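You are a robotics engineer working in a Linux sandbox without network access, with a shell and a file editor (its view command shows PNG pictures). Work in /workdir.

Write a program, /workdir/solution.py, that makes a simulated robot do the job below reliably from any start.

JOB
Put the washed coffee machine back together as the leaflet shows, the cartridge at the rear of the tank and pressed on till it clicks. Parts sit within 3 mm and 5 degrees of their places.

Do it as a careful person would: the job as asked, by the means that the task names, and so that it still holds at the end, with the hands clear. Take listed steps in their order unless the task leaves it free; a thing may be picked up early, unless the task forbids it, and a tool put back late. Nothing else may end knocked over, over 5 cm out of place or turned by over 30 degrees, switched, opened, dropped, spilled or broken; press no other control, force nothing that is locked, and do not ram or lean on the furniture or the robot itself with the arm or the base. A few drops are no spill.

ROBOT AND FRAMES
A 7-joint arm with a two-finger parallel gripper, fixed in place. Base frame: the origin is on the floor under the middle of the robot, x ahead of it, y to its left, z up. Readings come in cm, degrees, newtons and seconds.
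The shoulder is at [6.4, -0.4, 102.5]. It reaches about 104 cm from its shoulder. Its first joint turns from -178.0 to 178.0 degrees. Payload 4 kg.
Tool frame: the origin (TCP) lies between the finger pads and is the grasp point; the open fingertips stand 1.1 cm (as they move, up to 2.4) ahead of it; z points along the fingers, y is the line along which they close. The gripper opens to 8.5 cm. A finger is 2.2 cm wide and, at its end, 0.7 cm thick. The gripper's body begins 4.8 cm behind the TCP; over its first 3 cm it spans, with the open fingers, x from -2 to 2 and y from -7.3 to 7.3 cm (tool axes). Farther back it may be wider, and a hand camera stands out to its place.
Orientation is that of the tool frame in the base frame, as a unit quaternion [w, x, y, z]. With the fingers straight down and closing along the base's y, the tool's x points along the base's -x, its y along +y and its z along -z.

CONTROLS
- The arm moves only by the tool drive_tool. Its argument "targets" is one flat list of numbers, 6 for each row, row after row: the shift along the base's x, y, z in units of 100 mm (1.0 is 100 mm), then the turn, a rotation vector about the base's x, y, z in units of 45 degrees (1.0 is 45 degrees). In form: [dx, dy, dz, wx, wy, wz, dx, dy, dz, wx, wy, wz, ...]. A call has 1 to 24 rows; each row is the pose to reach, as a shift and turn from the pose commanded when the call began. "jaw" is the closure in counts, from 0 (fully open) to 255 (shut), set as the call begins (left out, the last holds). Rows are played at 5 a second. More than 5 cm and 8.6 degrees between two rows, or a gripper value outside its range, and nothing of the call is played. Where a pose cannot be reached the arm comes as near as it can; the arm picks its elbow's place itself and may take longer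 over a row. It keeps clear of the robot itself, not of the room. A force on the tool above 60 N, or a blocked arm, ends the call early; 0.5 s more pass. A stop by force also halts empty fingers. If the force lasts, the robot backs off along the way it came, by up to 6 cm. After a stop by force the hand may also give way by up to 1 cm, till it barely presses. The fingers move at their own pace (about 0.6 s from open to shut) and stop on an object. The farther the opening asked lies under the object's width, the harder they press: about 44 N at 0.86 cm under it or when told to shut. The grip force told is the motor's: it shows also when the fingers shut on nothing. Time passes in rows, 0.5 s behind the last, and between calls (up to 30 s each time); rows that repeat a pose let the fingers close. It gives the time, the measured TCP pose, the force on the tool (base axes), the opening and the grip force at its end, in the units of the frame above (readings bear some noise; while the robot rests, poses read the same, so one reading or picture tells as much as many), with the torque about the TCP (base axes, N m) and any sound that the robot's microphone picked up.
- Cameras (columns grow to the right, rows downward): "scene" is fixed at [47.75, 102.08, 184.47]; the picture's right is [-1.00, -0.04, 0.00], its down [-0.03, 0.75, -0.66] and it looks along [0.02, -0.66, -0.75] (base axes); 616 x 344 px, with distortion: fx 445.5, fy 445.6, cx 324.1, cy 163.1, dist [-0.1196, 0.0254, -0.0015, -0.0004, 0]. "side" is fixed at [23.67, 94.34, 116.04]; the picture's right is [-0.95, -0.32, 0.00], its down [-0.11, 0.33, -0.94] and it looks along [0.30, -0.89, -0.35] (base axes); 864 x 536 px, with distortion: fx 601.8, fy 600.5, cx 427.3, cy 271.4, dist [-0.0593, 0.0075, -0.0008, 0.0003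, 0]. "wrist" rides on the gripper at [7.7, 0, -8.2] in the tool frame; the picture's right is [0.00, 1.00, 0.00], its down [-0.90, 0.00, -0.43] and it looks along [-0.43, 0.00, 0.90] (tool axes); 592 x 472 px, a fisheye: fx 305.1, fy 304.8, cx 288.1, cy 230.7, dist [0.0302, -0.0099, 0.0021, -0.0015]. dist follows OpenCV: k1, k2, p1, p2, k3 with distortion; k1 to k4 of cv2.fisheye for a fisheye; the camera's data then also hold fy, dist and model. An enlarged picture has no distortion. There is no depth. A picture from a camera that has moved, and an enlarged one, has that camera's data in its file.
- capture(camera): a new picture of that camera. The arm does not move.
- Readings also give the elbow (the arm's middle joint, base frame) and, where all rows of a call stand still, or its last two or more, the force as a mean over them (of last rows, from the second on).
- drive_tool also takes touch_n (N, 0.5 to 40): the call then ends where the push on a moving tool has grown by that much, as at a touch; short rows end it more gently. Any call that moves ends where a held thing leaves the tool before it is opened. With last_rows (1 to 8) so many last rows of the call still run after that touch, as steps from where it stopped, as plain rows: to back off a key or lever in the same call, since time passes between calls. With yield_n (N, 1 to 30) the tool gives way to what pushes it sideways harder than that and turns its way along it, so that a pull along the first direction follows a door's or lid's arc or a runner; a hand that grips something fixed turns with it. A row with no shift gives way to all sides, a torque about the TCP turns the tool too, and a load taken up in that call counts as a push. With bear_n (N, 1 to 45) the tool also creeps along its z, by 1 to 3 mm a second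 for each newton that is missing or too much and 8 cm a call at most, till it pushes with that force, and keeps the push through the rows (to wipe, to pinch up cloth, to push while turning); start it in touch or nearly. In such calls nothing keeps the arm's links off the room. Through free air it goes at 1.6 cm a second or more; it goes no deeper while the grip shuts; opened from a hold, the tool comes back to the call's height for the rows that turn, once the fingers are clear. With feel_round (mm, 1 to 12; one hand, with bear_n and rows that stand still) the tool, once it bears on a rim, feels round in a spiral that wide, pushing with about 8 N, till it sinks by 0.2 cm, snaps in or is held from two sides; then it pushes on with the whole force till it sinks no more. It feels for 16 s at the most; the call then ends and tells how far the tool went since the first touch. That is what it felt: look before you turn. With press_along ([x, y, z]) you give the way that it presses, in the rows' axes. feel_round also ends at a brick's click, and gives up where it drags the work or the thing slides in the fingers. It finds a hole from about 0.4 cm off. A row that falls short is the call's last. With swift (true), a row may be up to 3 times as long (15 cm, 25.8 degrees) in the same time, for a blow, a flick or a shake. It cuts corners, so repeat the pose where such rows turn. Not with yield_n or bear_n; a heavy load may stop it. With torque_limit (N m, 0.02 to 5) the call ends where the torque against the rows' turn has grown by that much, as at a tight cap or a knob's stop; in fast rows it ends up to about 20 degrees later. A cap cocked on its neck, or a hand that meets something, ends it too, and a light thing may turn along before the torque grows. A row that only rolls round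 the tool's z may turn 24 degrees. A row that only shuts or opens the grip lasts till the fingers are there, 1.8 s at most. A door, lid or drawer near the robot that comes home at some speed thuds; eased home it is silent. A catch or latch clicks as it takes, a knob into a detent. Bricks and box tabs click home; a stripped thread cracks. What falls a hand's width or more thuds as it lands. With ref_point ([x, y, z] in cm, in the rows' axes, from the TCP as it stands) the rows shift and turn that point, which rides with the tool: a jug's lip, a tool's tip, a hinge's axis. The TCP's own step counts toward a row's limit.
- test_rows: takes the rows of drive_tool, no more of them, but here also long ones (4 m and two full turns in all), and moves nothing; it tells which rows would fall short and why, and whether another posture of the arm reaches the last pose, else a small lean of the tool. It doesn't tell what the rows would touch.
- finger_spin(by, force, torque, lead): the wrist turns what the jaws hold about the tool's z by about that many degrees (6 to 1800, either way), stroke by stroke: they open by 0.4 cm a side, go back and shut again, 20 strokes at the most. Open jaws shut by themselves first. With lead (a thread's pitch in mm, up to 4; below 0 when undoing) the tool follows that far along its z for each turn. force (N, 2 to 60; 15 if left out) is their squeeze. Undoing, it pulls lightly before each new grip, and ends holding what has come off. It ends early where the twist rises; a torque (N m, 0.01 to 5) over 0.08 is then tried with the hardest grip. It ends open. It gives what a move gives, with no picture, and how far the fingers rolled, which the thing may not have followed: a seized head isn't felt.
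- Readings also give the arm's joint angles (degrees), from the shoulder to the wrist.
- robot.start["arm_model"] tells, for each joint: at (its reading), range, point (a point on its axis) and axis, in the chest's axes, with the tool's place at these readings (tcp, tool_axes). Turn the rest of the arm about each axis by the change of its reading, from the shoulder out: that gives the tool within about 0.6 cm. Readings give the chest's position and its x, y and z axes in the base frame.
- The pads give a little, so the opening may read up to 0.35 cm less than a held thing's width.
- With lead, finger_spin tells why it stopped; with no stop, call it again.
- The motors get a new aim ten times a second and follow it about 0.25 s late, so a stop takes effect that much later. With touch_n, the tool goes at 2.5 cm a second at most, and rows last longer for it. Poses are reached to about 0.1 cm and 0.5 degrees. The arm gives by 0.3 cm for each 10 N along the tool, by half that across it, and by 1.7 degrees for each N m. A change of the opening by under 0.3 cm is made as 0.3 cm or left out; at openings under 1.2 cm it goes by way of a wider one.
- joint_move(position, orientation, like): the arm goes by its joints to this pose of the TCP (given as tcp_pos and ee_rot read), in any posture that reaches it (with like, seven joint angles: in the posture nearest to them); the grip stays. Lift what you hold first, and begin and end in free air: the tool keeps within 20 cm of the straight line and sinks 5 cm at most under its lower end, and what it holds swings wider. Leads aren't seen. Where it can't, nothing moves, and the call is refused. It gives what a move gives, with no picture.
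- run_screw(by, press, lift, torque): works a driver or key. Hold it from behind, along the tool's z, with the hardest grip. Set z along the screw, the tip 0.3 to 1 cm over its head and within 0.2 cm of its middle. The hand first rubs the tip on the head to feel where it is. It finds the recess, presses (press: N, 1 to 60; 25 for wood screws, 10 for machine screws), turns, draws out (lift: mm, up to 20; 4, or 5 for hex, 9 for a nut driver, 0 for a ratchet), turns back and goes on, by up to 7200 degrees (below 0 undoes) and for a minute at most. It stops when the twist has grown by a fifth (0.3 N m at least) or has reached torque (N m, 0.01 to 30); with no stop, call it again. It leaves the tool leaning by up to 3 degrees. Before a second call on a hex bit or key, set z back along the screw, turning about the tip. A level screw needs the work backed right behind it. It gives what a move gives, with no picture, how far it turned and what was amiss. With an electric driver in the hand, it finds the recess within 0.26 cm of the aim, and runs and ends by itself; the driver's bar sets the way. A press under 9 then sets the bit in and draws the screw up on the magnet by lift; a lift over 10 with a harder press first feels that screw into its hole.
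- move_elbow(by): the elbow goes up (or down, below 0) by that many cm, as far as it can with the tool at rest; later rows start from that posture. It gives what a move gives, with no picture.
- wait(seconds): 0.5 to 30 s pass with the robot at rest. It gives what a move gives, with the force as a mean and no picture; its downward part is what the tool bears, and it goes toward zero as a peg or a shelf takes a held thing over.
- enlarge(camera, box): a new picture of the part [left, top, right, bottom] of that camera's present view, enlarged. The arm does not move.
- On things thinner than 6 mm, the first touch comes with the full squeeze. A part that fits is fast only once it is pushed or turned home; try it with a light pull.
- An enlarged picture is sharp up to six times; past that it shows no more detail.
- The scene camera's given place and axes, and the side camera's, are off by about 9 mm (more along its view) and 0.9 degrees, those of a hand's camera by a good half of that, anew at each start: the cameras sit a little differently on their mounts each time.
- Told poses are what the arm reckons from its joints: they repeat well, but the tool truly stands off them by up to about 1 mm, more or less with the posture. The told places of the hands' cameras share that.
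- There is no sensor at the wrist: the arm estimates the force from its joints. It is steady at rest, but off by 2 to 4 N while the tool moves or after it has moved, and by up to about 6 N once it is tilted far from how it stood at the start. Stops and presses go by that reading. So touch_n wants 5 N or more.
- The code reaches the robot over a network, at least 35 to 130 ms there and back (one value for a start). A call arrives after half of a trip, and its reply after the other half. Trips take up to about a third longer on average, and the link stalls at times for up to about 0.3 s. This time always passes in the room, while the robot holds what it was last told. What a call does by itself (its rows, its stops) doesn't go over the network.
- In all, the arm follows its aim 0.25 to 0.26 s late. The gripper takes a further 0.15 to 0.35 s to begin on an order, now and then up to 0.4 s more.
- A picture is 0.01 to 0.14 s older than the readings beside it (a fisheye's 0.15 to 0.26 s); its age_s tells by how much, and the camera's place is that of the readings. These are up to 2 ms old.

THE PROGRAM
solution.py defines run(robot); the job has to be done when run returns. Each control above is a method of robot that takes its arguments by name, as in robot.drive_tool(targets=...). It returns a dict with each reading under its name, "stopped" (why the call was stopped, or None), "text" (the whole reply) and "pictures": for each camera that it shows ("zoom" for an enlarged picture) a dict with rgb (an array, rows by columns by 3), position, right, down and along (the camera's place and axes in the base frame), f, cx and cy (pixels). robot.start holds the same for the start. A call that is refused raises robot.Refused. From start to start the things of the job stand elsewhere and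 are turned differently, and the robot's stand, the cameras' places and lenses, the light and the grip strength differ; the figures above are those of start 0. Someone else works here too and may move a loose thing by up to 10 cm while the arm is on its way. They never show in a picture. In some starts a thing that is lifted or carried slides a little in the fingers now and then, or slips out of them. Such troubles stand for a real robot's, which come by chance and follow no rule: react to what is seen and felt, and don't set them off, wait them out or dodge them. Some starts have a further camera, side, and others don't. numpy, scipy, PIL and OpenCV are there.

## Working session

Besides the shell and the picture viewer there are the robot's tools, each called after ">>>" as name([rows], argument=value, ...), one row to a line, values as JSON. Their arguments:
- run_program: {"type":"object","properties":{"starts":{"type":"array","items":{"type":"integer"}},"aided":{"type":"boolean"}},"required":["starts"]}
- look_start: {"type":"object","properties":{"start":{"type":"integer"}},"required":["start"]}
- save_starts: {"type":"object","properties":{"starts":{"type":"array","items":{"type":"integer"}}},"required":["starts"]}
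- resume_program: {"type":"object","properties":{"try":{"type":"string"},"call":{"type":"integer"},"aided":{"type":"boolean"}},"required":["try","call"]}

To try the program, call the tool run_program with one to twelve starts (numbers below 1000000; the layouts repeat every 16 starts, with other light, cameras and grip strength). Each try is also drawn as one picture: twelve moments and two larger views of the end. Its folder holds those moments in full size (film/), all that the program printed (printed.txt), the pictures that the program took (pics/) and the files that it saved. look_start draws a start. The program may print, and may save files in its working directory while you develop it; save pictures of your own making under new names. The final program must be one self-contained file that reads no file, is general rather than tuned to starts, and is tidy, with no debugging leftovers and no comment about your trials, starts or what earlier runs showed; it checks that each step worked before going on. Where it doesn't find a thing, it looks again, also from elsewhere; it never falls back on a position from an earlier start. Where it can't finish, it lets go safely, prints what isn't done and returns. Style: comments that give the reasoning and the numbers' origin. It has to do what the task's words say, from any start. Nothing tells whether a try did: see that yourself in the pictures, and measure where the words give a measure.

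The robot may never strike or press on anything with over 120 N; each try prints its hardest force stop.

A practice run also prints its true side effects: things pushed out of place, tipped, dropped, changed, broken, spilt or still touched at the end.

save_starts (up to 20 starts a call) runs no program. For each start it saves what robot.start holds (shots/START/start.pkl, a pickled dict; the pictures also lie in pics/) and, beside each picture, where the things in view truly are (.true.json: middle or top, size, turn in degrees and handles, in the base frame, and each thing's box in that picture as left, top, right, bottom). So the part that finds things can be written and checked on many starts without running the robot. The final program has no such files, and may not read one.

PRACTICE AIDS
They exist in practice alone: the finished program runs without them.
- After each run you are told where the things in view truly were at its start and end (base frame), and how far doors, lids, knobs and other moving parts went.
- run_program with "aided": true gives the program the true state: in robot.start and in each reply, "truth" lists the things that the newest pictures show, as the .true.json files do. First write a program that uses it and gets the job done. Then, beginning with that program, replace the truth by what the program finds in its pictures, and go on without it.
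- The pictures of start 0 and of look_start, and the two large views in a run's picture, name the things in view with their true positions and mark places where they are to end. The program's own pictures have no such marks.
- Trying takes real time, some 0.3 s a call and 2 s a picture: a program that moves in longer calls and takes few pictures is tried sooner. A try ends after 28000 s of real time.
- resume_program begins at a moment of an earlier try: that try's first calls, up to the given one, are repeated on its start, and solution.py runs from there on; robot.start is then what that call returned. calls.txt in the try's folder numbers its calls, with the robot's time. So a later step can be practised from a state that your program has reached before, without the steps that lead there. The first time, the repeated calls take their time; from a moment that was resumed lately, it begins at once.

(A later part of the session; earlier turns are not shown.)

```bash
cd /workdir; cat src/f_plan.py; cat src/e_scene.py
```

```text
from e_scene import *


# ----------------------------------------------------------------------------------------
# Choosing grips. A part has to be held in a way that suits both where it lies and where it is
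# to go. Where there is none, it is set down on the way and taken again.
# ----------------------------------------------------------------------------------------
# The open fingers stand this far off each side of a part: three times the camera's usual error.
# Where room is short, as in the machine, less has to do.
GAP, TIGHT_GAP = 0.5, 0.3
# The hand comes in along its fingers from this far, where the camera sees past their tips.
APPROACH = 6.0
# How far the fingertips pass a site, how far it is off the pads' middle line, and the cost of that.
BITES = [(2.0, 0, 0), (1.3, 0, 0.1), (0.8, 0, 0.3), (0.5, 0, 0.7),
         (0.8, 0.5, 0.7), (0.8, -0.5, 0.7), (0.45, 0.6, 1.3), (0.45, -0.6, 1.3), (0.35, 0.8, 2.0), (0.35, -0.8, 2.0)]
# Setting a part down and taking it again costs as much as a poor grip.
REGRIP = 3.0
# The way that the wrist camera looks, in the tool's frame.
SIGHT = np.array([-0.43, 0, 0.9])


def opened(width, gap=GAP):
    return min(round(width + 2 * gap, 1), FULL_OPENING)


def hands(openings):
    """The hand's balls for each of these openings."""
    return np.array([hand_balls(round(float(opening), 1)) for opening in openings])


@functools.lru_cache(maxsize=None)
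def grips(name):
    """All the ways to hold a part: tool poses in its frame, their widths and their costs."""
    part, found = PARTS[name], []
    for site in part.sites:
        z = unit(np.cross(site.across, np.cross(-Z if abs(site.across[2]) < 0.9 else X, site.across)))
        poses, costs = zip(*[(frame(site.point, np.cross(y, z), y, z) @ turn(Y, lean)
                              @ shift(side, 0, bite - fingertip(site.width)), site.cost + cost)
                             for y in (site.across, -site.across) for lean in range(0, 360, 10)
                             for bite, side, cost in BITES])
        poses, costs = np.array(poses), np.array(costs)
        # Nothing but the pads may touch the part, neither on the way in nor while they shut.
        for opening, back in [(site.width + 0.4, 0)] + [(opened(site.width), back) for back in (0, 1.5, 3, APPROACH)]:
            balls = placed(poses @ shift(0, 0, -back), hand_balls(round(opening, 1)))
            free = gaps_to(part.model, np.eye(4), balls, 0.3).min(-1) > (0.25 if back else 0.1)
            poses, costs = poses[free], costs[free]
        found.append((poses, np.full(len(poses), site.width), costs))
    return [np.concatenate(column) for column in zip(*found)]


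class Station:
    """A place for a part, in its `base` or on the table; it comes in straight down by `depth`.
    `cost` holds what each grip (a column) costs there in each way that the hand may stand (a
    row). At first that is `extra` and the strain on the arm; `check` adds the nearness of other things.
    With `tilts`, a choice of poses at that place, the part is left there to fall over."""

    def __init__(self, planner, pose, base=None, depth=0.0, extra=0.0, tilts=None):
        self.planner, self.pose, self.base, self.depth, self.tilts = planner, pose, base, depth, tilts
        self.approach, self.gap = (APPROACH / 2, TIGHT_GAP) if base == 'machine' else (APPROACH, planner.gap)
        falls = np.arange(0, planner.part.fall + 0.1, 0.5) if base else [0]
        likenesses = planner.part.likenesses()
        if planner.name == 'pipe' and not base:
            # Its ends are alike, so where it lies either may become its top.
            likenesses = [*likenesses, *(shift(2 * planner.part.model.middle) @ turn(X, 180) @ likenesses)]
        self.ways = [(shift(0, 0, fall) @ pose @ tilt @ likeness, roll, fall) for tilt in tilts or [np.eye(4)]
                     for likeness in likenesses for roll in planner.rolls for fall in falls]
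        self.seated = np.array([fall == 0 for _, _, fall in self.ways])
        tools = np.array([self.tool(way, slice(None)) for way in range(len(self.ways))])
        _, _, up = np.moveaxis(tools[..., 2, :3], -1, 0)
        tips = tools[..., 2, 3] + up * fingertip(planner.widths) - 1.1 * np.abs(tools[..., 2, 0])
        likely = (up < 0.1) & (tips > planner.scene.height + 0.1)
        tools, arm = tools[likely], planner.arm
        self.cost = np.full(likely.shape, np.inf, np.float32)
        # An upright hand sees and feels best, and a camera that looks up can't line a part up with its holder.
        blind = np.maximum(angle_between(tools[:, :3, :3] @ SIGHT, -Z) - 65, 0) * bool(base)
        self.cost[likely] = (np.max([arm.strain(poses) for poses in (tools, *self.ends(tools))], 0) + (blind / 15) ** 2
                             + (angle_between(tools[:, :3, 2], -Z) / 60) ** 2 + shunning(tools, planner.scene.failed))
        self.cost += np.array([[(roll / 6) ** 2 + 0.7 * fall + extra] for _, roll, fall in self.ways])
        self.checked = ~np.isfinite(self.cost).any(0)

    def tool(self, way, grip):
        pose, roll, _ = self.ways[way]
        return pose @ self.planner.grips[grip] @ shift(0, 0, 1.5) @ turn(X, roll) @ shift(0, 0, -1.5)

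    def ends(self, tools):
        """Where the hand is, clear of the station, without the part and with it."""
        return tools @ shift(0, 0, -self.approach), shift(0, 0, self.depth + 1.2) @ tools

    def check(self, chosen):
        planner = self.planner
        ways, columns = np.nonzero(np.isfinite(self.cost[:, chosen]))
        columns = chosen[columns]
        tools = np.array([self.tool(way, grip) for way, grip in zip(ways, columns)])
        shut, wide = hands(planner.widths[columns]), hands(opened(w, self.gap) for w in planner.widths[columns])
        back, above = self.ends(tools)
        gaps = np.full(len(tools), 1.5)
        for poses, balls in ((tools, wide), (tools, shut), (tools @ shift(0, 0, -2), wide), (back, wide),
                             (shift(0, 0, self.depth / 2) @ tools, shut), (above, shut)):
            free = gaps > 0.2
            # The table is flat and its height is known well, so the hand may go nearer to it.
            gaps[free] = np.minimum(gaps[free], planner.scene.clearance(
                arm_balls(planner.arm, poses[free], balls[free]), [planner.name], 1.5, table_spare=0.6))
        self.cost[ways, columns] += np.where(gaps > 0.2, 2 * (1 - gaps / 1.5) ** 2, np.inf)
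        self.checked[chosen] = True


class Planner:
    """Finds the cheapest way to get a part to its seat, from where it lies or, with `held` (the
    tool's pose in its frame, and the width), from the hand."""

    def __init__(self, arm, scene, name, held=None):
        self.arm, self.scene, self.name, self.part, self.held = arm, scene, name, PARTS[name], held
        self.grips, self.widths, self.costs = grips(name)
        self.block = scene.poses.get('block')
        if held:
            self.grips, self.widths, self.costs = (
                np.concatenate([[own], rest]) for own, rest in zip((*held, 0), grips(name)))

    def next_step(self, seat, to_seat=True):
        """The station that the hand goes to next, the part's pose and the tool's there, and the
        grip's width. Without `to_seat` the part is set down on the way in any case."""
        for self.total, self.path in self.plans(seat, to_seat):
            if self.path:
                station, grip = self.path[0]
                way = np.where(station.seated | bool(self.held), station.cost[:, grip], np.inf).argmin()
                if not station.base:
                    station.pose = station.ways[way][0]
                return station, station.ways[way][0], station.tool(way, grip), self.widths[grip], self.grips[grip]
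        raise NoGrip(f'no grip gets the {self.name} to its place')

    def plans(self, seat, to_seat):
        """The best plan by ever more daring means; its steps are None where there is none."""
        # Rolling the hand about its x gains reach, but the part has to tip as it is taken or let go.
        for self.gap, self.rolls in ((GAP, [0]), (TIGHT_GAP, [0, -2, 2]), (GAP, [0, -4, 4, -8, 8, -14, 14])):
            start = None if self.held else self.present()
            goal = Station(self, seat, 'machine', self.part.depth)
            best = self.cheapest(start, goal, []) if to_seat else (np.inf, None)
            if best[0] > 2.5 * REGRIP:
                best = min(best, self.cheapest(start, goal, self.stopovers(), to_seat), key=lambda plan: plan[0])
            yield best
        # A part that has fallen over may be beyond that. It is then set down on an edge, as nearly
        # the right way up as the hand can bring it, and falls the rest of the way.
        part, self.rolls = self.part, [0]
        down = -part.rests[0][2, :3] @ part.likenesses()[:, :3, :3]
        fallen = 180 if self.held else angle_between(down @ start.pose[:3, :3].T, -Z).min()
        for spot, _, _ in sorted(self.free_spots(), key=lambda place: -place[1])[:1]:
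            for tilt in np.arange(15, fallen - 10, 15):
                tilts = [part.grounded(turn(Z, yaw) @ part.rests[0] @ turn(radial(side), tilt))
                         for yaw in range(0, 360, 45) for side in (range(0, 360, 45) if part.turns else [90])]
                yield self.cheapest(start, Station(self, shift(spot), tilts=tilts), [])

    def present(self):
        base = self.scene.bases.get(self.name)
        return Station(self, self.scene.poses[self.name], base, {'machine': self.part.depth, 'block': BLOCK_DEPTH}.get(base, 0))

    def free_spots(self):
        """The four best free places on the table in easy reach, each with the room that there is round
        it and what it is worse by than the first."""
        scene, part = self.scene, self.part
        x, y = np.meshgrid(np.arange(-46, 47, 2.0), np.arange(-28, 15, 2.0))
        spots = apply(scene.table, np.column_stack([x.ravel(), y.ravel(), np.ones(x.size)]))
        radius = np.linalg.norm(spots[:, :2] - self.arm.shoulder[:2], axis=1)
        room = np.full(len(spots), 14.0)
        for model, pose in scene.bodies(without=[self.name]):
            room = np.minimum(room, gaps_to(model, pose, np.column_stack([spots, 0 * radius]), 14))
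        # The longer a part is carried, the likelier it is to slip on the way.
        here = scene.poses.get(self.name, self.arm.pose)
        carried = sum(np.linalg.norm(spots[:, :2] - pose[:2, 3], axis=1) for pose in (here, scene.poses['machine']))
        merit = np.where(room > np.linalg.norm(part.model.half[:2]) + 2.5,
                         np.minimum(room, 10) - np.abs(radius - 50) / 3 - carried / 6, -np.inf)
        found, most = [], merit.max()
        while len(found) < 4 and np.isfinite(merit.max()):
            best = merit.argmax()
            found.append((spots[best] - Z, room[best], (most - merit[best]) / 4))
            merit[np.linalg.norm(spots - spots[best], axis=1) < 12] = -np.inf
        return found

    def stopovers(self):
        """The part's steady rests on the free spots, and the hole in the block that suits it."""
        scene, part, stations = self.scene, self.part, []
        for (spot, room, worse), rest in itertools.product(self.free_spots(), part.rests[:part.steady]):
            turns = part.turns if abs(rest[2, 2]) > 0.99 else 1
            if room > np.abs(apply(rest, part.model.points)[:, :2]).max() + 2.5:
                stations += [Station(self, shift(spot) @ turn(Z, yaw) @ rest, extra=worse)
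                             for yaw in (np.arange(0, 360 / turns, 45) if turns else [0])]
        if self.name in BLOCK_HOLES and 'block' in scene.poses:
            stations += [Station(self, scene.poses['block'] @ BLOCK_HOLES[self.name] @ turn(Z, yaw), 'block', BLOCK_DEPTH)
                         for yaw in (range(0, 360, 30) if part.turns else [0])]
        return stations

    def cheapest(self, start, goal, stopovers, to_seat=True):
        """The cost and the (station, grip) steps of the best plan with up to two stopovers. Plans
        are made on what is known, and what they rely on is then checked, till one holds."""
        stations = [goal, *stopovers] + [start] * (not self.held)
        first = np.where(np.arange(len(self.grips)) == 0, 0, np.inf)

        def rows(station):
            # Unchecked grips are expected to cost a little more, or all would be checked in turn.
            return np.array([station.cost.min(0), station.cost[station.seated].min(0)]) + 0.7 * ~station.checked

        put, take = table = np.stack([rows(station) for station in stations], 1)
        between = slice(1, 1 + len(stopovers))
        while True:
            # onward[n][s, g]: the cost from bringing the part to station s in grip g, with n stopovers left.
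            onward = []
            left = np.r_[0, np.full(len(stopovers), np.inf)]
            for _ in range(3):
                onward.append(put[:len(left)] + self.costs + left[:, None])
                left[1:] = REGRIP + (take[between] + onward[-1].min(0)).min(1)
            if not to_seat:
                onward[-1][0] = np.inf
            path, through = [], []
            here, taking = start, (first if self.held else take[-1])
            total = np.min(taking + onward[-1].min(0))
            if not np.isfinite(total):
                return np.inf, None
            for ahead in onward[::-1]:
                costs = taking + ahead
                index, grip = np.unravel_index(costs.argmin(), costs.shape)
                for station in filter(None, (here, stations[index])):
                    path.append((station, grip))
                    through.append(costs[index])
                here, taking = stations[index], take[index]
                if here is goal:
                    break
            if all(station.checked[grip] for station, grip in path):
                return total, path
            for (station, grip), costs in zip(path, through):
                if not station.checked[grip]:
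                    order = np.argsort(costs)
                    station.check(order[~station.checked[order] & np.isfinite(costs[order])][:16])
                    table[:, stations.index(station)] = rows(station)
from d_arm import *


# ----------------------------------------------------------------------------------------
# Where things are, and ways between them.
# ----------------------------------------------------------------------------------------
def placed(poses, balls):
    """Balls given in a frame, for each of that frame's poses."""
    centres = balls[..., :3] @ np.swapaxes(poses[..., :3, :3], -1, -2) + poses[..., None, :3, 3]
    return np.concatenate([centres, np.broadcast_to(balls[..., 3:], (*centres.shape[:-1], 1))], -1)


def gaps_to(model, pose, balls, most):
    """How far each ball is from a thing; no more is told than `most`."""
    gaps = np.full(balls.shape[:-1], float(most))
    local = apply(inv(pose), balls[..., :3])
    outside = np.abs(local - model.middle) - model.half
    near = np.maximum(np.maximum(outside[..., 0], outside[..., 1]), outside[..., 2]) - balls[..., 3] < most
    gaps[near] = np.minimum(model.distance(local[near]) - balls[..., 3][near], most)
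    return gaps


class Scene:
    """The table and the poses of the things on it. A part in the hand is not among them.
    `bases` tells for parts in the machine or the block which of the two they are in.
    `perched` names parts that lie anyhow on other things, and `failed` holds tool poses at which
    something went wrong."""

    def __init__(self, table):
        self.table, self.poses, self.bases, self.perched, self.failed = table, {}, {}, set(), []

    @property
    def height(self):
        return self.table[2, 3]

    def group(self, name):
        """A thing and the parts that are in it."""
        return [name] + [part for part, base in self.bases.items() if base == name]

    def bodies(self, names=None, without=()):
        return [(PARTS[name].model, self.poses[name]) for name in (self.poses if names is None else names)
                if name not in without]

    def move(self, name, motion):
        for part in self.group(name):
            self.poses[part] = motion @ self.poses[part]

    def remove(self, name):
        self.bases.pop(name, None)
        self.perched.discard(name)
        return self.poses.pop(name, None)

    def too_low(self, balls, least):
        """How much each set of balls lacks to be over the height `least`, and over all things within
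        10 cm: so far each may have been moved since it was seen. The leaflet stands out of the way."""
        safe = np.full(balls.shape[:-1], least)
        for model, pose in self.bodies(without=['leaflet']):
            top = apply(pose, model.points)[:, 2].max() + 1
            if top > least:
                level = balls[..., :3] * [1, 1, 0] + apply(pose, model.middle) * Z
                outside = np.maximum(np.abs(apply(inv(pose), level) - model.middle) - model.half, 0)
                safe = np.where(np.linalg.norm(outside, axis=-1) < 10 + balls[..., 3], np.maximum(safe, top), safe)
        return np.max(safe - balls @ [0, 0, 1, -1], -1, initial=0)

    def clearance(self, balls, without=(), most=3.0, table_spare=0.0):
        """The least gap of each set of balls to the table, the room and the things. Walls and a
        counter stand just past the table's ends and back."""
        if not balls.size:
            return np.zeros(balls.shape[:-2])
        x, y, z = np.moveaxis(apply(inv(self.table), balls[..., :3]), -1, 0)
        room = np.minimum(TABLE_HALF[0] - np.abs(x), TABLE_HALF[1] - y) - balls[..., 3]
        gaps = np.minimum(room, (z - balls[..., 3]) * (1 + table_spare))
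        flat = balls.reshape(-1, 4)
        low, high = (flat[:, :3] - flat[:, 3:]).min(0), (flat[:, :3] + flat[:, 3:]).max(0)
        for model, pose in self.bodies(without=without):
            middle = apply(pose, model.middle)
            if np.linalg.norm(middle - np.clip(middle, low, high)) < model.reach + most:
                gaps = np.minimum(gaps, gaps_to(model, pose, balls, most))
        return np.minimum(gaps.min(-1), most)


def shunning(poses, failed):
    """An added cost for tool poses within 2 cm and 15 degrees of ones that led to trouble."""
    return sum(2.0 * ((np.linalg.norm(poses[:, :3, 3] - pose[:3, 3], axis=1) < 2)
                      & (np.sum(poses[:, :3, :3] * pose[:3, :3], (1, 2)) > 1 + 2 * np.cos(np.radians(15))))
               for pose in failed)


def arm_balls(arm, poses, balls):
    """The hand's balls at each pose, and the forearm's, which may pass low over the machine."""
    wrist = arm.wrist(poses)[..., None, :]
    forearm = arm.shoulder + wrist + np.array([[0.2], [0.4], [0.6]]) * (elbow_up(wrist)[0] - wrist)
    forearm = np.concatenate([forearm, np.full((*forearm.shape[:-1], 1), 5.0)], -1)
    return np.concatenate([placed(poses, balls), forearm], -2)


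def swing_angles(arm, scene, first, last, kind):
    """Rows of joint angles from first to last, or None if the arm can't go that way. Joints that
    turn evenly take the hand round an 'arc'. 'straight' keeps the TCP on the chord of that;
    'round' is for a hand that swings out too far near an end of the table, and does it over the middle."""
    between = (first + last) / 2
    if kind == 'round':
        between[0] = heading(scene.table[:3, 3] - arm.shoulder)
    angles = np.concatenate([np.linspace(first, between, 21), np.linspace(between, last, 21)[1:]])
    if kind == 'straight':
        poses = arm.forward(angles)
        poses[:, :3, 3] = np.linspace(*poses[[0, -1], :3, 3], len(poses))
        for row in range(1, len(poses) - 1):
            angles[row] = arm.angles_for(poses[row], angles[row - 1, 4])
        span = np.linalg.norm(arm.wrist(poses), axis=1)
        if (np.abs(np.diff(angles, axis=0)).max() > 15 or np.any(np.abs(angles[:, 4:]) > (130, 116, 170))
                or span.max() > FARTHEST + 0.4 or span.min() < NEAREST):
            return None
    return angles


def route(arm, scene, goal, hands, least, may_rise=True, carrying=False, in_stages=False):
    """A way up, joint angles that swing over, and a way down to a pose. `hands` are the hand's
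    balls as its fingers move, which they do before it goes down. It is the lowest route that keeps
    2.5 cm from everything, or as near to that as its ends allow, and that over a distance is
    nowhere too low. `in_stages` it may be only the first stretch of a lower route, with no way
    down. None if no route is free."""
    ends, held = np.array([arm.pose, goal]), [hands[0], hands[0], np.concatenate(hands), hands[-1]]
    lowest = [np.min(placed(pose, balls) @ [0, 0, 1, -1]) for pose, balls in zip(ends, held[1:])]
    lowest[0] = lowest[0] if may_rise else np.inf
    near = np.linalg.norm((goal - arm.pose)[:2, 3]) < 6 and np.linalg.norm(rotvec(goal @ inv(arm.pose))) < 30
    heights = [0] * bool(near) + list(np.arange(least + 1.5, scene.height + 52, 3))
    kinds = {'straight': 0, 'arc': 0.2, 'round': 0.7} if carrying else {'arc': 0, 'round': 0.5}
    best, stage = (-np.inf, None, 0), None
    for (kind, worse), height in itertools.product(kinds.items(), heights):
        if best[0] > -0.15 - worse:
            break
        up, down = (arm.rise(pose, height - low if height - low > 0.7 else 0) for pose, low in zip(ends, lowest))
        angles = swing_angles(arm, scene, arm.angles if len(up) == 1 else arm.angles_for(up[-1], arm.angles[4]),
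                              arm.angles_for(down[-1], arm.posture(goal)[3]), kind)
        if angles is None:
            continue
        over = arm.forward(angles)
        legs = [np.concatenate([leg[:1], paced(leg, 2.0)]) if len(leg) > 1 else leg for leg in (up, over, down[-1:], down[::-1])]
        around = [arm_balls(arm, leg, balls) for leg, balls in zip(legs, held)]
        gaps = np.concatenate([scene.clearance(leg) for leg in around])
        gone = np.linalg.norm(np.concatenate(legs)[:, None, :3, 3] - ends[:, :3, 3], axis=-1)
        spare = gaps - np.minimum(2.5, np.min(gaps[[0, -1]] + 0.1 * gone, 1))
        if not near:
            spare[len(legs[0]):-len(legs[3])] -= 0.1 * np.concatenate([scene.too_low(leg, least) for leg in around[1:3]])
        if gaps.min() > min(0.3, gaps[0], gaps[-1]) - 0.1 and spare.min() - worse > best[0] + 0.02:
            best = (spare.min() - worse, (up, angles, down[::-1]), height)
        last_free = np.argmax(spare < -0.1) - 1 - len(legs[0])
        if in_stages and kind == 'straight' and not stage and 0 < last_free < len(legs[1]):
            end = legs[1][last_free]
            if np.linalg.norm((end - up[-1])[:2, 3]) > 6 and np.isfinite(arm.strain(end)):
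                stage = ((up, angles[:1 + np.linalg.norm(over - end, axis=(1, 2)).argmin()], None), height)
    return stage[0] if stage and stage[1] < best[2] - 4 else best[1]


@functools.lru_cache(maxsize=None)
def sight_frames():
    """Frames whose z looks down at the origin, up to 50 degrees off the vertical, rolled all round."""
    return np.array([turn(radial(side), slant) @ turn(Z, roll) @ FINGERS_DOWN
                     for slant in range(0, 51, 10) for side in range(0, 360 if slant else 1, 30)
                     for roll in range(0, 360, 20)])


def viewpoints(arm, scene, camera, target, distance, balls):
    """Tool poses that put the target 14 degrees above the middle of the wrist picture, clear of
    the fingers, with their costs and their lines of sight."""
    sights = sight_frames()
    poses = shift(target) @ sights @ shift(0, 0, -distance) @ turn(X, -14) @ inv(camera.on_tool)
    cost = arm.strain(poses) + np.abs(arm.posture(poses)[:, 5]) / 200 + shunning(poses, scene.failed)
    fit_for_it = np.isfinite(cost)
    poses, cost, sights = poses[fit_for_it], cost[fit_for_it], sights[fit_for_it]
    clear = scene.clearance(arm_balls(arm, poses, balls), most=4) >= 4
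    return poses[clear], cost[clear], sights[clear, :3, 2]
```

```bash
cd /workdir; cat src/b_parts.py; cat src/d_arm.py
```

```text
from a_geometry import *


# ----------------------------------------------------------------------------------------
# The parts. All sizes were measured by laying these shapes over close-up pictures, to about
# half a millimetre. A part's z runs up from its underside as it sits in the machine. The
# machine's x runs from its tower to its hot plate; its front, with the switch, faces -y.
# ----------------------------------------------------------------------------------------
class Site:
    """A place to grip: the point between the pads, the line along which they close and the
    width there. `cost` is what it is worse by than the part's best site."""

    def __init__(self, point, across, width, cost=0.0):
        self.point, self.across, self.width, self.cost = np.array(point, float), unit(across), width, cost


class Part:
    """A model with what is needed to find, hold and fit it.

    downs:   roughly the directions (own axes) on which it can rest, the usual one first
    steady:  on how many of those it may be set down
    turns:   in how many turns about its z it is the same; 0 for a round part
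    seat:    its place in the machine's frame
    carrier: the thing that it has to fit closely there
    depth:   how far it has to come straight down onto its seat
    rim:     how high over its seat it stops if it misses that
    fall:    how far it may slide by itself, if the hand has no room to go along
    play:    how far it can shift (cm), lean and turn (degrees) in its seat
    mark:    for a part whose ends look much alike, the colour that tells them apart
    loose:   whether it has room to be centred in its carrier after it has gone in
    """

    def __init__(self, solids, hull=None, downs=(-Z,), steady=1, turns=1, seat=(0, 0, 0), carrier='machine',
                 depth=0.0, rim=None, fall=0.0, play=(0.1, 1, 1.5), mark=None, loose=False, sites=()):
        self.model, self.turns, self.play, self.mark, self.sites = Model(solids, hull), turns, play, mark, sites
        self.seat, self.carrier, self.steady, self.loose = shift(seat), carrier, steady, loose
        self.depth, self.rim, self.fall = depth, rim or depth, fall
        self.rests = [self.rest(unit(down)) for down in downs]

    def rest(self, down):
        """Its pose on the face of its convex hull that is nearest to `down`."""
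        normals = ConvexHull(self.model.points).equations[:, :3]
        down = normals[np.argmax(normals @ down)]
        axis = np.cross(down, -Z)
        return self.grounded(turn(unit(axis) if np.linalg.norm(axis) > 1e-6 else X, angle_between(down, -Z)))

    def grounded(self, pose):
        """The part, turned as in that pose, centred on the origin with its lowest point at no height."""
        points = apply(pose, self.model.points)
        middle = (points.min(0) + points.max(0)) / 2
        return shift(-middle[0], -middle[1], -points[:, 2].min()) @ pose

    def likenesses(self):
        """The turns about its z that leave it the same; every 15 degrees for a round part."""
        return np.array([turn(Z, a) for a in np.linspace(0, 360, self.turns or 24, endpoint=False)])


def radial(angle):
    return turn(Z, angle)[:3, 0]


TOWER, POST, PLATE = shift(-8.5, 0, 0), shift(-3, 0, 0), shift(5, 0, 0)
SCOOP_SOCKET = shift(-2.2, -5.2, 0)
BOWL = shift(0, 0, 7.7) @ turn(X, 90)
JUG_HANDLE = [(4.2, 0, 7.3), (6.6, 0, 7.31), (7.6, 0, 6.6), (7.69, 0, 5.5), (7.41, 0, 2.0)]
# The holes of the drying block. The tube's, once it is free, takes the scoop's handle with room to spare.
BLOCK_HOLES = {'pipe': shift(-7, 0, 0.4), 'tube': shift(0, 0, 0.4), 'scoop': shift(0, 0, 0.4)}
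BLOCK_DEPTH = 2.8
# The leaflet is an A3 sheet that leans back, printed with five by three frames.
SHEET = shift(0, -7.5, 0.45) @ turn(X, 60)

PARTS = {
    'machine': Part([
        Box(12.5, 7, (0.25, 2.65), 'dark', 0.45),
        Box(3.6, 6.2, (2.25, 11), 'steel', 0.4, TOWER),
        *walls(3.0, 5.6, (11, 11.88), 0.5, 'dark', 0.15, TOWER),
        Box((-4.9, -1.4), 2.4, (2.25, 14), 'dark', 0.2),
        Box(0.7, 1.5, (13.6, 17), 'steel', 0.2, POST),
        ring(4.75, 5.3, 2.65, 3.1, 'dark', PLATE),
        Lathe([(0.46, 2.65), (0.9, 2.65), (0.9, 5.55), (0.55, 5.55), (0.46, 5.46)], 'dark', SCOOP_SOCKET),
        Box((-10, -7.8), (-7.4, -6.9), (0.7, 1.7), 'red', 0.1)]),
    'block': Part([
        Box(9.5, 3, (0, 0.42), 'white'), Box(9.5, 2, (0.3, 3.2), 'white')], turns=2),
    'leaflet': Part(
        [Box((x - 4, x + 4), (y + 0.05, y + 8.67), (-0.1, 0), 'paper', 0, SHEET)
         for x in np.arange(-2, 3) * 8.1 for y in 0.75 + np.arange(3) * 8.72]
        + [Box(21, (0, 29.7), (-0.4, -0.05), 'paper', 0, SHEET)],
        hull=[Box(21, (-0.5, 29.7), (-1, 0.5), place=SHEET), Box(21, (0, 11), (0, 13))], downs=()),

    'tank': Part(
        [*walls(2.65, 5.25, (0, 10), 0.25, 'teal', 0.12), Box(2.7, 5.3, (0.01, 0.35), 'teal'),
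         Lathe([(0.65, 0.35), (1.05, 0.35), (1.05, 2.5), (0.8, 2.5), (0.65, 2.35)], 'dark'),
         rod(0.6, 0.35, 1.2, 'white', 0.12, shift(0, 3.2, 0))],
        downs=(-Z, X, -X, Y, -Y, Z), seat=(-8.5, 0, 11), depth=0.9, play=(0.1, 0, 1), mark='white',
        sites=[Site((0, 0, 9.2), X, 5.8)]
        + [Site((0, y, z), X, 5.8, 1.0) for y in (-3.5, 3.5) for z in (9.2, 5, 1.5)]
        + [Site((0, y, 9.2), Y, 0.25, 2.5) for y in (-5.375, 5.375)]
        + [Site((x, 0, 9.2), X, 0.25, 2.5) for x in (-2.775, 2.775)]),
    'cartridge': Part(
        [Lathe([(0, 0), (1.3, 0), (1.3, 4.87), (1.11, 5.06), (0, 5.06)], 'white'),
         Lathe([(0, 5.06), (0.65, 5.06), (0.65, 8.6), (0.55, 8.7), (0, 8.7)], 'blue')],
        downs=(X, -Z), steady=2, turns=0, seat=(-8.5, 3.2, 11.35), carrier='tank', depth=9.7, play=(0.03, 5, 0),
        sites=[Site((0, 0, 8.1), Y, 1.3), Site((0, 0, 6.8), Y, 1.3, 0.5),
               Site((0, 0, 4.2), Y, 2.6), Site((0, 0, 2.8), Y, 2.6)]),
    'pipe': Part(
        [rod(0.6, 0, 11.7, 'steel', 0.15)],
        downs=(X, -Z), turns=0, seat=(-8.5, 0, 11.35), carrier='tank', depth=9.7, rim=2.15, play=(0.05, 3, 0),
        sites=[Site((0, 0, 11), Y, 1.2), Site((0, 0, 8.5), Y, 1.2, 0.5), Site((0, 0, 6), Y, 1.2, 0.5)]),
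    'tank lid': Part(
        [Box(2.9, 5.5, (0.55, 0.83), 'dark'), Box(2.52, 5.13, (0, 0.55), 'dark'),
         ring(0.73, 1.0, 0.55, 0.831, 'dark')]
        + [Box(0.58, (s * 2.23, s * 4.58), (0.6, 2.44), 'dark', 0.16) for s in (-1, 1)],
        downs=(-Z, Z, (0.57, 0, 0.82)), turns=2, seat=(-8.5, 0, 20.45), carrier='tank', depth=2.7, rim=0.55,
        play=(0.13, 0, 1.5), loose=True,
        sites=[Site((0, 3.4, 2.0), X, 1.16), Site((0, 3.4, 2.0), Y, 2.35, 1.0),
               Site((0, 3.5, 0.69), X, 5.8, 3.0), Site((2.3, 0, 0.41), Z, 0.83, 3.0)]),
    'jug': Part(
        [Lathe([(0, 0), (4.6, 0), (4.6, 5.16), (3.7, 7.15), (0, 7.15)], 'glass'),
         ring(3.63, 3.73, 7.19, 7.96, 'dark'), Box((3.7, 4.28), 0.58, (6.84, 7.87), 'dark')]
        + [rod(0.58, 0, np.linalg.norm(np.subtract(b, a)), 'dark', 0, along(a, b))
           for a, b in zip(JUG_HANDLE, JUG_HANDLE[1:])],
        downs=(-Z, Z, (0.52, 0.85, 0), (0.52, -0.85, 0)), seat=(5, 0, 2.65), depth=1.0, rim=0.45,
        play=(0.15, 0, 5),
        sites=[Site((0, 0, 7.65), radial(a), 7.46, abs(a - 90) / 100) for a in range(30, 151, 15)]
        + [Site((6.9, 0, 6.9), Y, 1.16, 3.0), Site((7.6, 0, 4), Y, 1.16, 3.0)]),
    'jug lid': Part(
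        [Lathe([(0.56, 0), (3.09, 0), (3.09, 0.75), (3.8, 0.75), (3.8, 1.1), (1.6, 1.1), (1.6, 2.2),
                (0.72, 2.2), (0.56, 2.04)], 'dark')],
        downs=(-Z, Z, (0.45, 0, 0.89)), turns=0, seat=(5, 0, 9.9), depth=0.8, play=(0.4, 0, 0),
        sites=[Site((0, 0, 1.9), Y, 3.2), Site((0, 0, 0.92), Y, 7.6, 3.0), Site((3.0, 0, 0.55), Z, 1.1, 3.0)]),
    'tube': Part(
        [rod(0.49, 0, 7.56, 'red', 0.1),
         Lathe([(0.39, 7.56), (1.1, 7.56), (1.1, 8.5), (0.7, 8.5), (0.39, 8.23)], 'red')],
        downs=((1, 0, -0.08), Z, -Z), turns=0, seat=(5, 0, 4.55), carrier='jug lid', depth=7.6, fall=1.0,
        sites=[Site((0, 0, 8.3), Y, 2.2), Site((0, 0, 5.2), Y, 0.98, 0.5)]),
    'bracket': Part(
        [*walls(0.74, 1.55, (0, 2.78), 0.37, 'dark'), Box((1.1, 4.5), 1.57, (0, 0.79), 'dark'),
         Lathe([(3.11, 0), (4.3, 0), (4.3, 0.79), (3.23, 0.79), (3.11, 0.67)], 'dark', shift(8, 0, 0))],
        downs=(-Z, (0.18, 0, 1), (-0.3, 1, 0), (-0.3, -1, 0)), seat=(-3, 0, 14), depth=3.0,
        sites=[Site((0, 0, 2.1), Y, 3.84), Site((0, 0, 2.1), X, 2.22, 0.5), Site((2.6, 0, 0.55), Y, 3.14, 1.5)]
        + [Site((8, 0, 0.55) + 3.7 * radial(a), radial(a), 1.3, 3.0) for a in range(-135, 136, 45)]
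        + [Site((8, 0, 0.4) + 3.7 * radial(a), Z, 0.79, 3.0) for a in (-90, 0, 90)]),
    # The bracket sags by a degree on its post, so what it carries sits 0.13 cm low.
    'basket': Part(
        [Lathe([(0, 0), (2.79, 0), (3.02, 1.42), (3.73, 1.42), (4.51, 6), (4.21, 6), (3.46, 1.7),
                (2.7, 1.7), (2.7, 0.41), (0, 0.41)], 'brown')],
        downs=(-Z, Z, (1, 0, -0.17)), turns=0, seat=(5, 0, 13.27), carrier='bracket', depth=1.6,
        # Flat pads on the curved wall stand 0.15 cm wider than it is thick.
        sites=[Site((4.2, 0, 5.5), (0.986, 0, -0.168), 0.45), Site((0, 0, 0.8), Y, 5.85, 2.0)]),
    'mesh': Part(
        [Lathe([(0, 0), (2.2, 0), (3.54, 4.31), (3.7, 4.31), (3.7, 4.61), (3.45, 4.61), (2.1, 0.22),
                (0, 0.22)], 'gold'),
         rod(0.29, 0.2, 3.1, 'dark'), rod(0.7, 3.02, 4.72, 'dark', 0.1)],
        downs=(-Z, Z, (1, 0, -0.35)), turns=0, seat=(5, 0, 13.67), carrier='basket', depth=5.7, rim=1.3,
        play=(0.2, 1, 0), loose=True,
        sites=[Site((0, 0, 4.3), Y, 1.4), Site((0, 0, 4.46), Y, 7.4, 2.0),
               Site((3.35, 0, 4.2), (0.955, 0, -0.297), 0.5, 3.0), Site((0, 0, 0.4), Y, 5.0, 3.0)]),
    'basket lid': Part(
        [Lathe([(0.7, 0), (3.9, 0), (3.9, 0.59), (4.6, 0.59), (4.6, 0.8), (1.18, 0.88), (1.18, 3.7),
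                (0.83, 3.7), (0.7, 3.57)], 'dark')],
        downs=(-Z, (0.64, 0, 0.77), Z), turns=0, seat=(5, 0, 18.68), depth=0.7, rim=0.6, play=(0.3, 1, 0),
        sites=[Site((0, 0, 3.1), Y, 2.36), Site((3.6, 0, 0.4), Z, 0.8, 3.0), Site((0, 0, 0), Y, 7.8, 3.0)]),
    # The scoop stands on the tip of its handle with the bowl open to the front.
    'scoop': Part(
        [rod(0.4, 0, 6.56, 'white', 0.1), Lathe([(0, -0.9), (1.1, -0.9), (1.6, 0.9), (0, 0.9)], 'white', BOWL)],
        downs=(-Y, Y, (1, 0.28, -0.16), (-1, 0.28, -0.16), -Z), steady=2, seat=(-2.2, -5.2, 2.65), depth=3.0,
        fall=2.0, play=(0.06, 3, 8),
        sites=[Site((0, 0, 8.75), Y, 1.8)]
        + [Site((0, 0, z), across, 0.8, 0.5 + (z < 3)) for z in (1.0, 2.0, 3.0, 3.8, 4.6) for across in (X, Y)]),
    'outlet arm': Part(
        [Box((-1.1, 14.6), 1.1, (1.18, 2.4), 'steel', 0.32), ring(0.65, 1.07, 0, 1.18, 'dark'),
         Lathe([(0, 0), (0.52, 0), (0.52, 0.57), (1.06, 0.57), (1.06, 1.18), (0, 1.18)], 'red', shift(13.5, 0, 0))],
        downs=(-Z, Z, Y, -Y), seat=(-8.5, 0, 21.9), carrier='pipe', depth=1.3, mark='red', loose=True,
        sites=[Site((x, 0, 2.0), Y, 2.2, abs(x - 6.75) / 6) for x in (2.5, 6.75, 11)]
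        + [Site((6.75, 0, 1.79), Z, 1.22, 1.0), Site((0, 0, 0.4), X, 2.14, 2.0)]
        + [Site((x, 0, 1.4), Y, 2.2, 2.0) for x in (2.5, 11)]),
}
# These two stand on feet and a prop that their models leave out.
PARTS['machine'].rests = PARTS['leaflet'].rests = [np.eye(4)]

# The leaflet's steps. Its last picture shows both the scoop and the outlet arm.
ORDER = ['tank', 'cartridge', 'pipe', 'tank lid', 'jug', 'jug lid', 'tube', 'bracket', 'basket', 'mesh',
         'basket lid', 'scoop', 'outlet arm']

# The table's top is 120 x 70 cm. Its frame lies in the middle of the top, y away from the robot.
TABLE_HALF = np.array([60.0, 35.0])
TABLE_HEIGHT = 74.0
TABLE_TOP = Model([Box(*TABLE_HALF, (-0.01, 0))])


# ----------------------------------------------------------------------------------------
# The hand, in the tool's frame: the gripper's linkage, its body, the camera and the wrist.
# ----------------------------------------------------------------------------------------
FULL_OPENING = 8.5


def fingertip(opening):
    """How far the fingertips stand ahead of the TCP: they swing on links of 5.75 cm."""
    return np.sqrt(5.75 ** 2 - (opening / 2 - 0.57) ** 2) - 3.3


def hand_solids(opening):
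    half, tip, share = opening / 2, fingertip(opening), opening / FULL_OPENING
    knuckle, heel = (half + 0.75, tip - 4.45), (half + 2.55, tip - 5.1)
    elbow = (5.55 + 0.9 * share, -6.4 - 2.4 * share)

    def link(a, b, length, width, thickness):
        place = shift(0, *np.add(a, b) / 2) @ turn(X, np.degrees(np.arctan2(a[0] - b[0], b[1] - a[1])))
        return Box(width, thickness, length / 2 + thickness, place=place)

    finger = [Box(1.1, (half, half + 0.7), (tip - 3.75, tip)),
              Box(1.1, (half + 0.4, half + 1.3), (tip - 4.2, tip - 0.65)),
              link(knuckle, heel, 1.9, 1.5, 0.65), link((1.32, -7.75), knuckle, 5.75, 1.95, 0.65),
              link(heel, elbow, 4.6, 1.5, 0.8), link(elbow, (3.06, -8.35), 3.2, 1.5, 0.9)]
    other = [Box(*box.half, place=turn(Z, 180) @ box.place) for box in finger]
    return finger + other + [Box(2.0, 2.2, (-8.9, -4.9)), Box((-5.3, -3), 1.6, (-12, -8)),
                             Box((3, 9.8), 1.3, (-11.6, -8.2)), Box((3, 7.7), 4.6, (-16.2, -13.6))]


@functools.lru_cache(maxsize=None)
def finger_model(opening):
    """The fingers, which hide things from the wrist camera."""
    return Model(hand_solids(opening)[:12])


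@functools.lru_cache(maxsize=None)
def hand_balls(opening):
    """Balls (x, y, z, radius) that fill the hand and the wrist, for quick tests against things."""
    half, tip = opening / 2, fingertip(opening)
    # Balls leave corners out, so those of the fingertips are added as points.
    balls = [(x, s * y, tip, 0) for x in (-1.1, 1.1) for y in (half + 0.1, half + 0.7) for s in (-1, 1)]
    for box in hand_solids(opening):
        radius = box.half.min()
        spans = [np.linspace(-h, h, 1 + int(np.ceil(h / radius - 1e-6))) for h in box.half - radius]
        centres = apply(box.place, np.stack(np.meshgrid(*spans), -1).reshape(-1, 3))
        # The larger bodies are known less exactly than the fingers and get some room to spare.
        balls += [(*centre, radius + 0.3 * (radius > 1)) for centre in centres]
    balls += [(0, 0, -11.2, 4.3)] + [(0, 0, z, 4.8) for z in np.arange(-14.5, -33, -4)]
    return np.array(balls)
from c_vision import *


# ----------------------------------------------------------------------------------------
# The arm.
# ----------------------------------------------------------------------------------------
class Trouble(Exception):
    """A step didn't go as it should; the message says what was seen or felt."""


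class Missing(Trouble):
    """A thing can't be found, so that trying again is of no use."""


class NoGrip(Trouble):
    """The hand can't get at a part as it lies, or can't bring it where it is to go."""


# Shoulder to elbow, elbow to wrist and wrist to TCP, from the robot's arm model.
UPPER_ARM, FOREARM, HAND = 42.08, 31.43, 30.95
# The wrist is kept 0.9 cm short of the stretched arm and 2 cm short of the folded one.
FARTHEST, NEAREST = 72.6, 26.5
# A row may take 5 cm and 8.6 degrees; a call 24 rows.
ROW_CM, ROW_DEGREES, ROWS = 4.0, 7.0, 24
FINGERS_DOWN = turn(X, 180)


def line(a, b, count=20):
    """Poses along the straight way from a to b."""
    spin = rotvec(b @ inv(a))
    return np.array([shift(a[:3, 3] + u * (b - a)[:3, 3]) @ twist(np.r_[0, 0, 0, u * spin]) @ shift(-a[:3, 3]) @ a
                     for u in np.linspace(0, 1, count)])


def paced(way, pace=ROW_CM):
    """Rows along a way of closely spaced poses. It starts and ends with a half step, so that
    corners aren't cut and a held part isn't jerked."""
    turns = Rotation.from_matrix(way[:, :3, :3])
    lengths = np.maximum(np.linalg.norm(np.diff(way[:, :3, 3], axis=0), axis=1) / pace,
                         np.degrees((turns[1:] * turns[:-1].inv()).magnitude()) / ROW_DEGREES) + 1e-6
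    gone = np.r_[0, np.cumsum(lengths)]
    count = int(np.ceil(gone[-1]))
    marks = np.r_[(np.arange(count) + 0.5) / count, 1] * gone[-1]
    rows = np.tile(np.eye(4), (len(marks), 1, 1))
    rows[:, :3, :3] = Slerp(gone, turns)(marks).as_matrix()
    rows[:, :3, 3] = np.column_stack([np.interp(marks, gone, way[:, k, 3]) for k in range(3)])
    return rows


def elbow_up(wrist):
    """For wrist points, from the shoulder: the elbow, the forearm's direction and the elbow's axis."""
    span = np.linalg.norm(wrist, axis=-1, keepdims=True)
    out = wrist / span
    side = unit(np.cross(Z, out))
    ahead = (UPPER_ARM ** 2 - FOREARM ** 2 + span ** 2) / (2 * span)
    elbow = ahead * out + np.sqrt(np.maximum(UPPER_ARM ** 2 - ahead ** 2, 0)) * np.cross(out, side)
    return elbow, unit(wrist - elbow), side


class Arm:
    """Moves the robot and keeps its latest readings."""

    def __init__(self, robot):
        self.robot = robot
        model, self.chest = robot.start['arm_model'], np.array(robot.start['chest position'])
        self.joints = list(zip(self.chest + model['point'], unit(model['axis']), model['at']))
        self.first_pose = frame(self.chest + model['tcp'], *model['tool_axes'])
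        self.shoulder = self.chest + [*model['point'][0][:2], model['point'][1][2]]
        self.clicks = 0
        self.note(robot.start)

    def note(self, reply):
        w, x, y, z = reply['ee_rot']
        self.pose = frame(reply['tcp_pos'], *Rotation.from_quat([x, y, z, w]).as_matrix().T)
        self.opening = float(np.clip(reply['gripper_width'], 0, FULL_OPENING))
        self.force = np.array(reply.get('mean force', reply['contact_force']), float)
        self.angles, self.stopped = np.array(reply['joint angles']), reply['stopped']
        self.clicks += any(word in str(reply.get('heard')) for word in ('snap', 'click'))

    # ------------------------------------------------------------------ reach
    def wrist(self, poses):
        return poses[..., :3, 3] - HAND * poses[..., :3, 2] - self.shoulder

    def posture(self, poses, like=0.0):
        """Tool poses as the arm has them with its elbow up: the wrist's bearing, radius and height
        from the shoulder, and its roll, bend and spin (the last three joints). The arm's limits
        are plain bounds on these, so it can follow any straight line between two postures. Of
        the wrist's two ways to bend, it is the one whose roll is nearer to `like`."""
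        x, z, wrist = poses[..., :3, 0], poses[..., :3, 2], self.wrist(poses)
        _, fore, side = elbow_up(wrist)
        hinge = unit(np.cross(fore, z))
        usual = side * np.cos(np.radians(like)) + np.cross(side, fore) * np.sin(np.radians(like))
        hinge = hinge * np.where(np.sum(hinge * usual, -1, keepdims=True) < 0, -1, 1)

        def angle(a, b, c):
            return np.degrees(np.arctan2(np.sum(a * b, -1), np.sum(a * c, -1)))

        return np.stack([angle(wrist, Y, X), np.linalg.norm(wrist[..., :2], axis=-1), wrist[..., 2],
                         angle(hinge, np.cross(side, fore), side), angle(z, np.cross(hinge, fore), fore),
                         angle(x, hinge, np.cross(z, hinge))], -1)

    def pose_of(self, posture):
        bearing, radius, height, roll, bend, spin = posture
        wrist = radius * radial(bearing) + height * Z
        _, fore, side = elbow_up(wrist)
        hinge = apply(turn(fore, -roll), side)
        z = apply(turn(hinge, bend), fore)
        x = apply(turn(z, -spin), np.cross(z, hinge))
        return frame(self.shoulder + wrist + HAND * z, x, np.cross(z, x), z)

    def angles_for(self, pose, like=0.0):
        """The joint angles of a pose's posture."""
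        bearing, _, _, roll, bend, spin = self.posture(pose, like)
        elbow, fore, _ = elbow_up(self.wrist(pose))
        return np.array([bearing, heading((elbow[2], elbow @ radial(bearing))), 0, angle_between(elbow, fore), roll, bend, spin])

    def forward(self, angles):
        """The tool's poses for rows of joint angles."""
        poses = np.eye(4)
        for (point, axis, at), column in zip(self.joints, angles.T):
            poses = poses @ shift(point) @ np.array([turn(axis, angle - at) for angle in column]) @ shift(-point)
        return poses @ self.first_pose

    def strain(self, poses):
        """What each tool pose costs the arm: 0 if it is easy, infinite if it is out of reach. The
        limits leave room, as the arm moves its elbow and that changes the wrist's angles."""
        _, radius, height, roll, bend, spin = np.moveaxis(self.posture(poses), -1, 0)
        span = np.hypot(radius, height)
        out = np.linalg.norm(poses[..., :2, 3] - self.shoulder[:2], axis=-1)
        cost = 0
        for value, easy, limit in ((span, 67, FARTHEST), (span, 34, NEAREST), (bend, 100, 114), (bend, -25, -90),
                                   (np.abs(bend), 28, 14), (np.abs(roll), 50, 115), (np.abs(spin), 100, 155),
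                                   (out, 28, 20), (radius, 28, 20)):
            share = np.maximum((value - easy) / (limit - easy), 0)
            cost = cost + np.where(share > 1, np.inf, 1.5 * share ** 2)
        return cost

    def rise(self, pose, by):
        """A way up from a pose. It draws in as far as the wrist needs to reach, and leans out where
        the wrist would bend too far. Where it would come straight, at which the arm swings its
        elbow round, the wrist is kept as it is; the hand then swings up by half as much again."""
        if by <= 0:
            return pose[None]
        first = self.posture(pose)
        for stiff in (False, True):
            way = []
            for height in np.linspace(0, by / 1.5 if stiff else by, 8)[1:]:
                up = shift(0, 0, height) @ pose
                _, radius, level = self.posture(up)[:3]
                limits = np.sqrt(np.maximum(np.array([NEAREST + 1, FARTHEST - 0.2]) ** 2 - level ** 2, 20 ** 2))
                inward = self.wrist(up) * [1, 1, 0] * (np.clip(radius, *limits) / radius - 1)
                way.append(np.minimum(self.posture(shift(inward) @ up, first[3]), [999, 999, 999, 999, 114, 999]))
            way = np.array(way)
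            if stiff:
                way[:, 3:] = first[3:]
            if (np.min(way[:, 4] * np.sign(first[4])) > min(abs(first[4]), 24) - 1
                    and np.abs(way[:, 3] - first[3]).max() < 45 and np.abs(way[:, 5]).max() < 160):
                break
        return np.array([pose] + [self.pose_of(posture) for posture in way])

    # ------------------------------------------------------------------ moves
    def drive(self, **arguments):
        try:
            self.note(self.robot.drive_tool(**arguments))
        except self.robot.Refused as refusal:
            raise Trouble(f'a move was refused: {refusal}')

    def play(self, poses, **options):
        """Drives through the poses; tells whether it got to the last. Each call's rows count from
        the measured pose, which takes out what the arm sags under a load."""
        poses = list(poses)
        while poses:
            rows = np.array([np.r_[pose[:3, 3] - self.pose[:3, 3], rotvec(pose @ inv(self.pose))]
                             for pose in poses[:ROWS]])
            # Far round, rotation vectors lie farther apart than the turns they stand for.
            too_far = np.linalg.norm(np.diff(rows[:, 3:], axis=0), axis=1) > 8.3
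            count = 1 + np.argmax(too_far) if too_far.any() else len(rows)
            targets = (rows[:count] / np.repeat([10, 45], 3)).ravel().tolist()
            self.drive(targets=targets, **options)
            miss = inv(poses[count - 1]) @ self.pose
            if self.stopped or np.linalg.norm(miss[:3, 3]) > 0.8 or np.linalg.norm(rotvec(miss)) > 1.3:
                return False
            poses = poses[count:]
        return True

    def glide(self, pose, pace=2.0, **options):
        """Goes straight to a pose nearby and comes to rest there."""
        return self.play([*paced(line(self.pose, pose, 2), pace), pose], **options)

    def open_to(self, opening):
        """Sets the fingers and stands still till they are there (1.4 s, with their delay)."""
        jaw = int(round(255 * np.clip(1 - opening / FULL_OPENING, 0, 1)))
        self.drive(targets=[0.0] * 6 * 5, jaw=jaw)

    def bear(self, force, **options):
        """Presses straight down with that force for 1.6 s."""
        self.drive(targets=[0.0] * 6 * 8, bear_n=force, press_along=[0, 0, -1], **options)

    def swing(self, angles, pose):
        """Goes by the joints, through rows of angles, to the pose that they end at. This is what
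        keeps the elbow up. It is split up till joints that turn evenly keep within about a
        centimetre of that way, and so near each chord that the robot needs no detour."""
        way = self.forward(angles)
        ends = way[[0, -1], :3, 3]
        aside = np.linalg.norm(way[:, :3, 3] - np.linspace(*ends, len(way)), axis=1).max()
        even = self.forward(np.linspace(*angles[[0, -1]], len(way)))
        bent = np.linalg.norm((even - way)[:, :3] * [8, 8, 8, 1], axis=(1, 2)).max() > 1.2
        if len(way) > 4 and (bent or aside > 14 or way[:, 2, 3].min() < ends[:, 2].min() - 3):
            half = len(way) // 2
            return self.swing(angles[:half + 1], way[half]) and self.swing(angles[half:], pose)
        try:
            self.note(self.robot.joint_move(position=pose[:3, 3].tolist(), like=angles[-1].tolist(),
                                            orientation=np.roll(Rotation.from_matrix(pose[:3, :3]).as_quat(), 1).tolist()))
        except self.robot.Refused:
            return self.play(paced(np.array([self.pose, *way[1:-1], pose])))
        return not self.stopped
```

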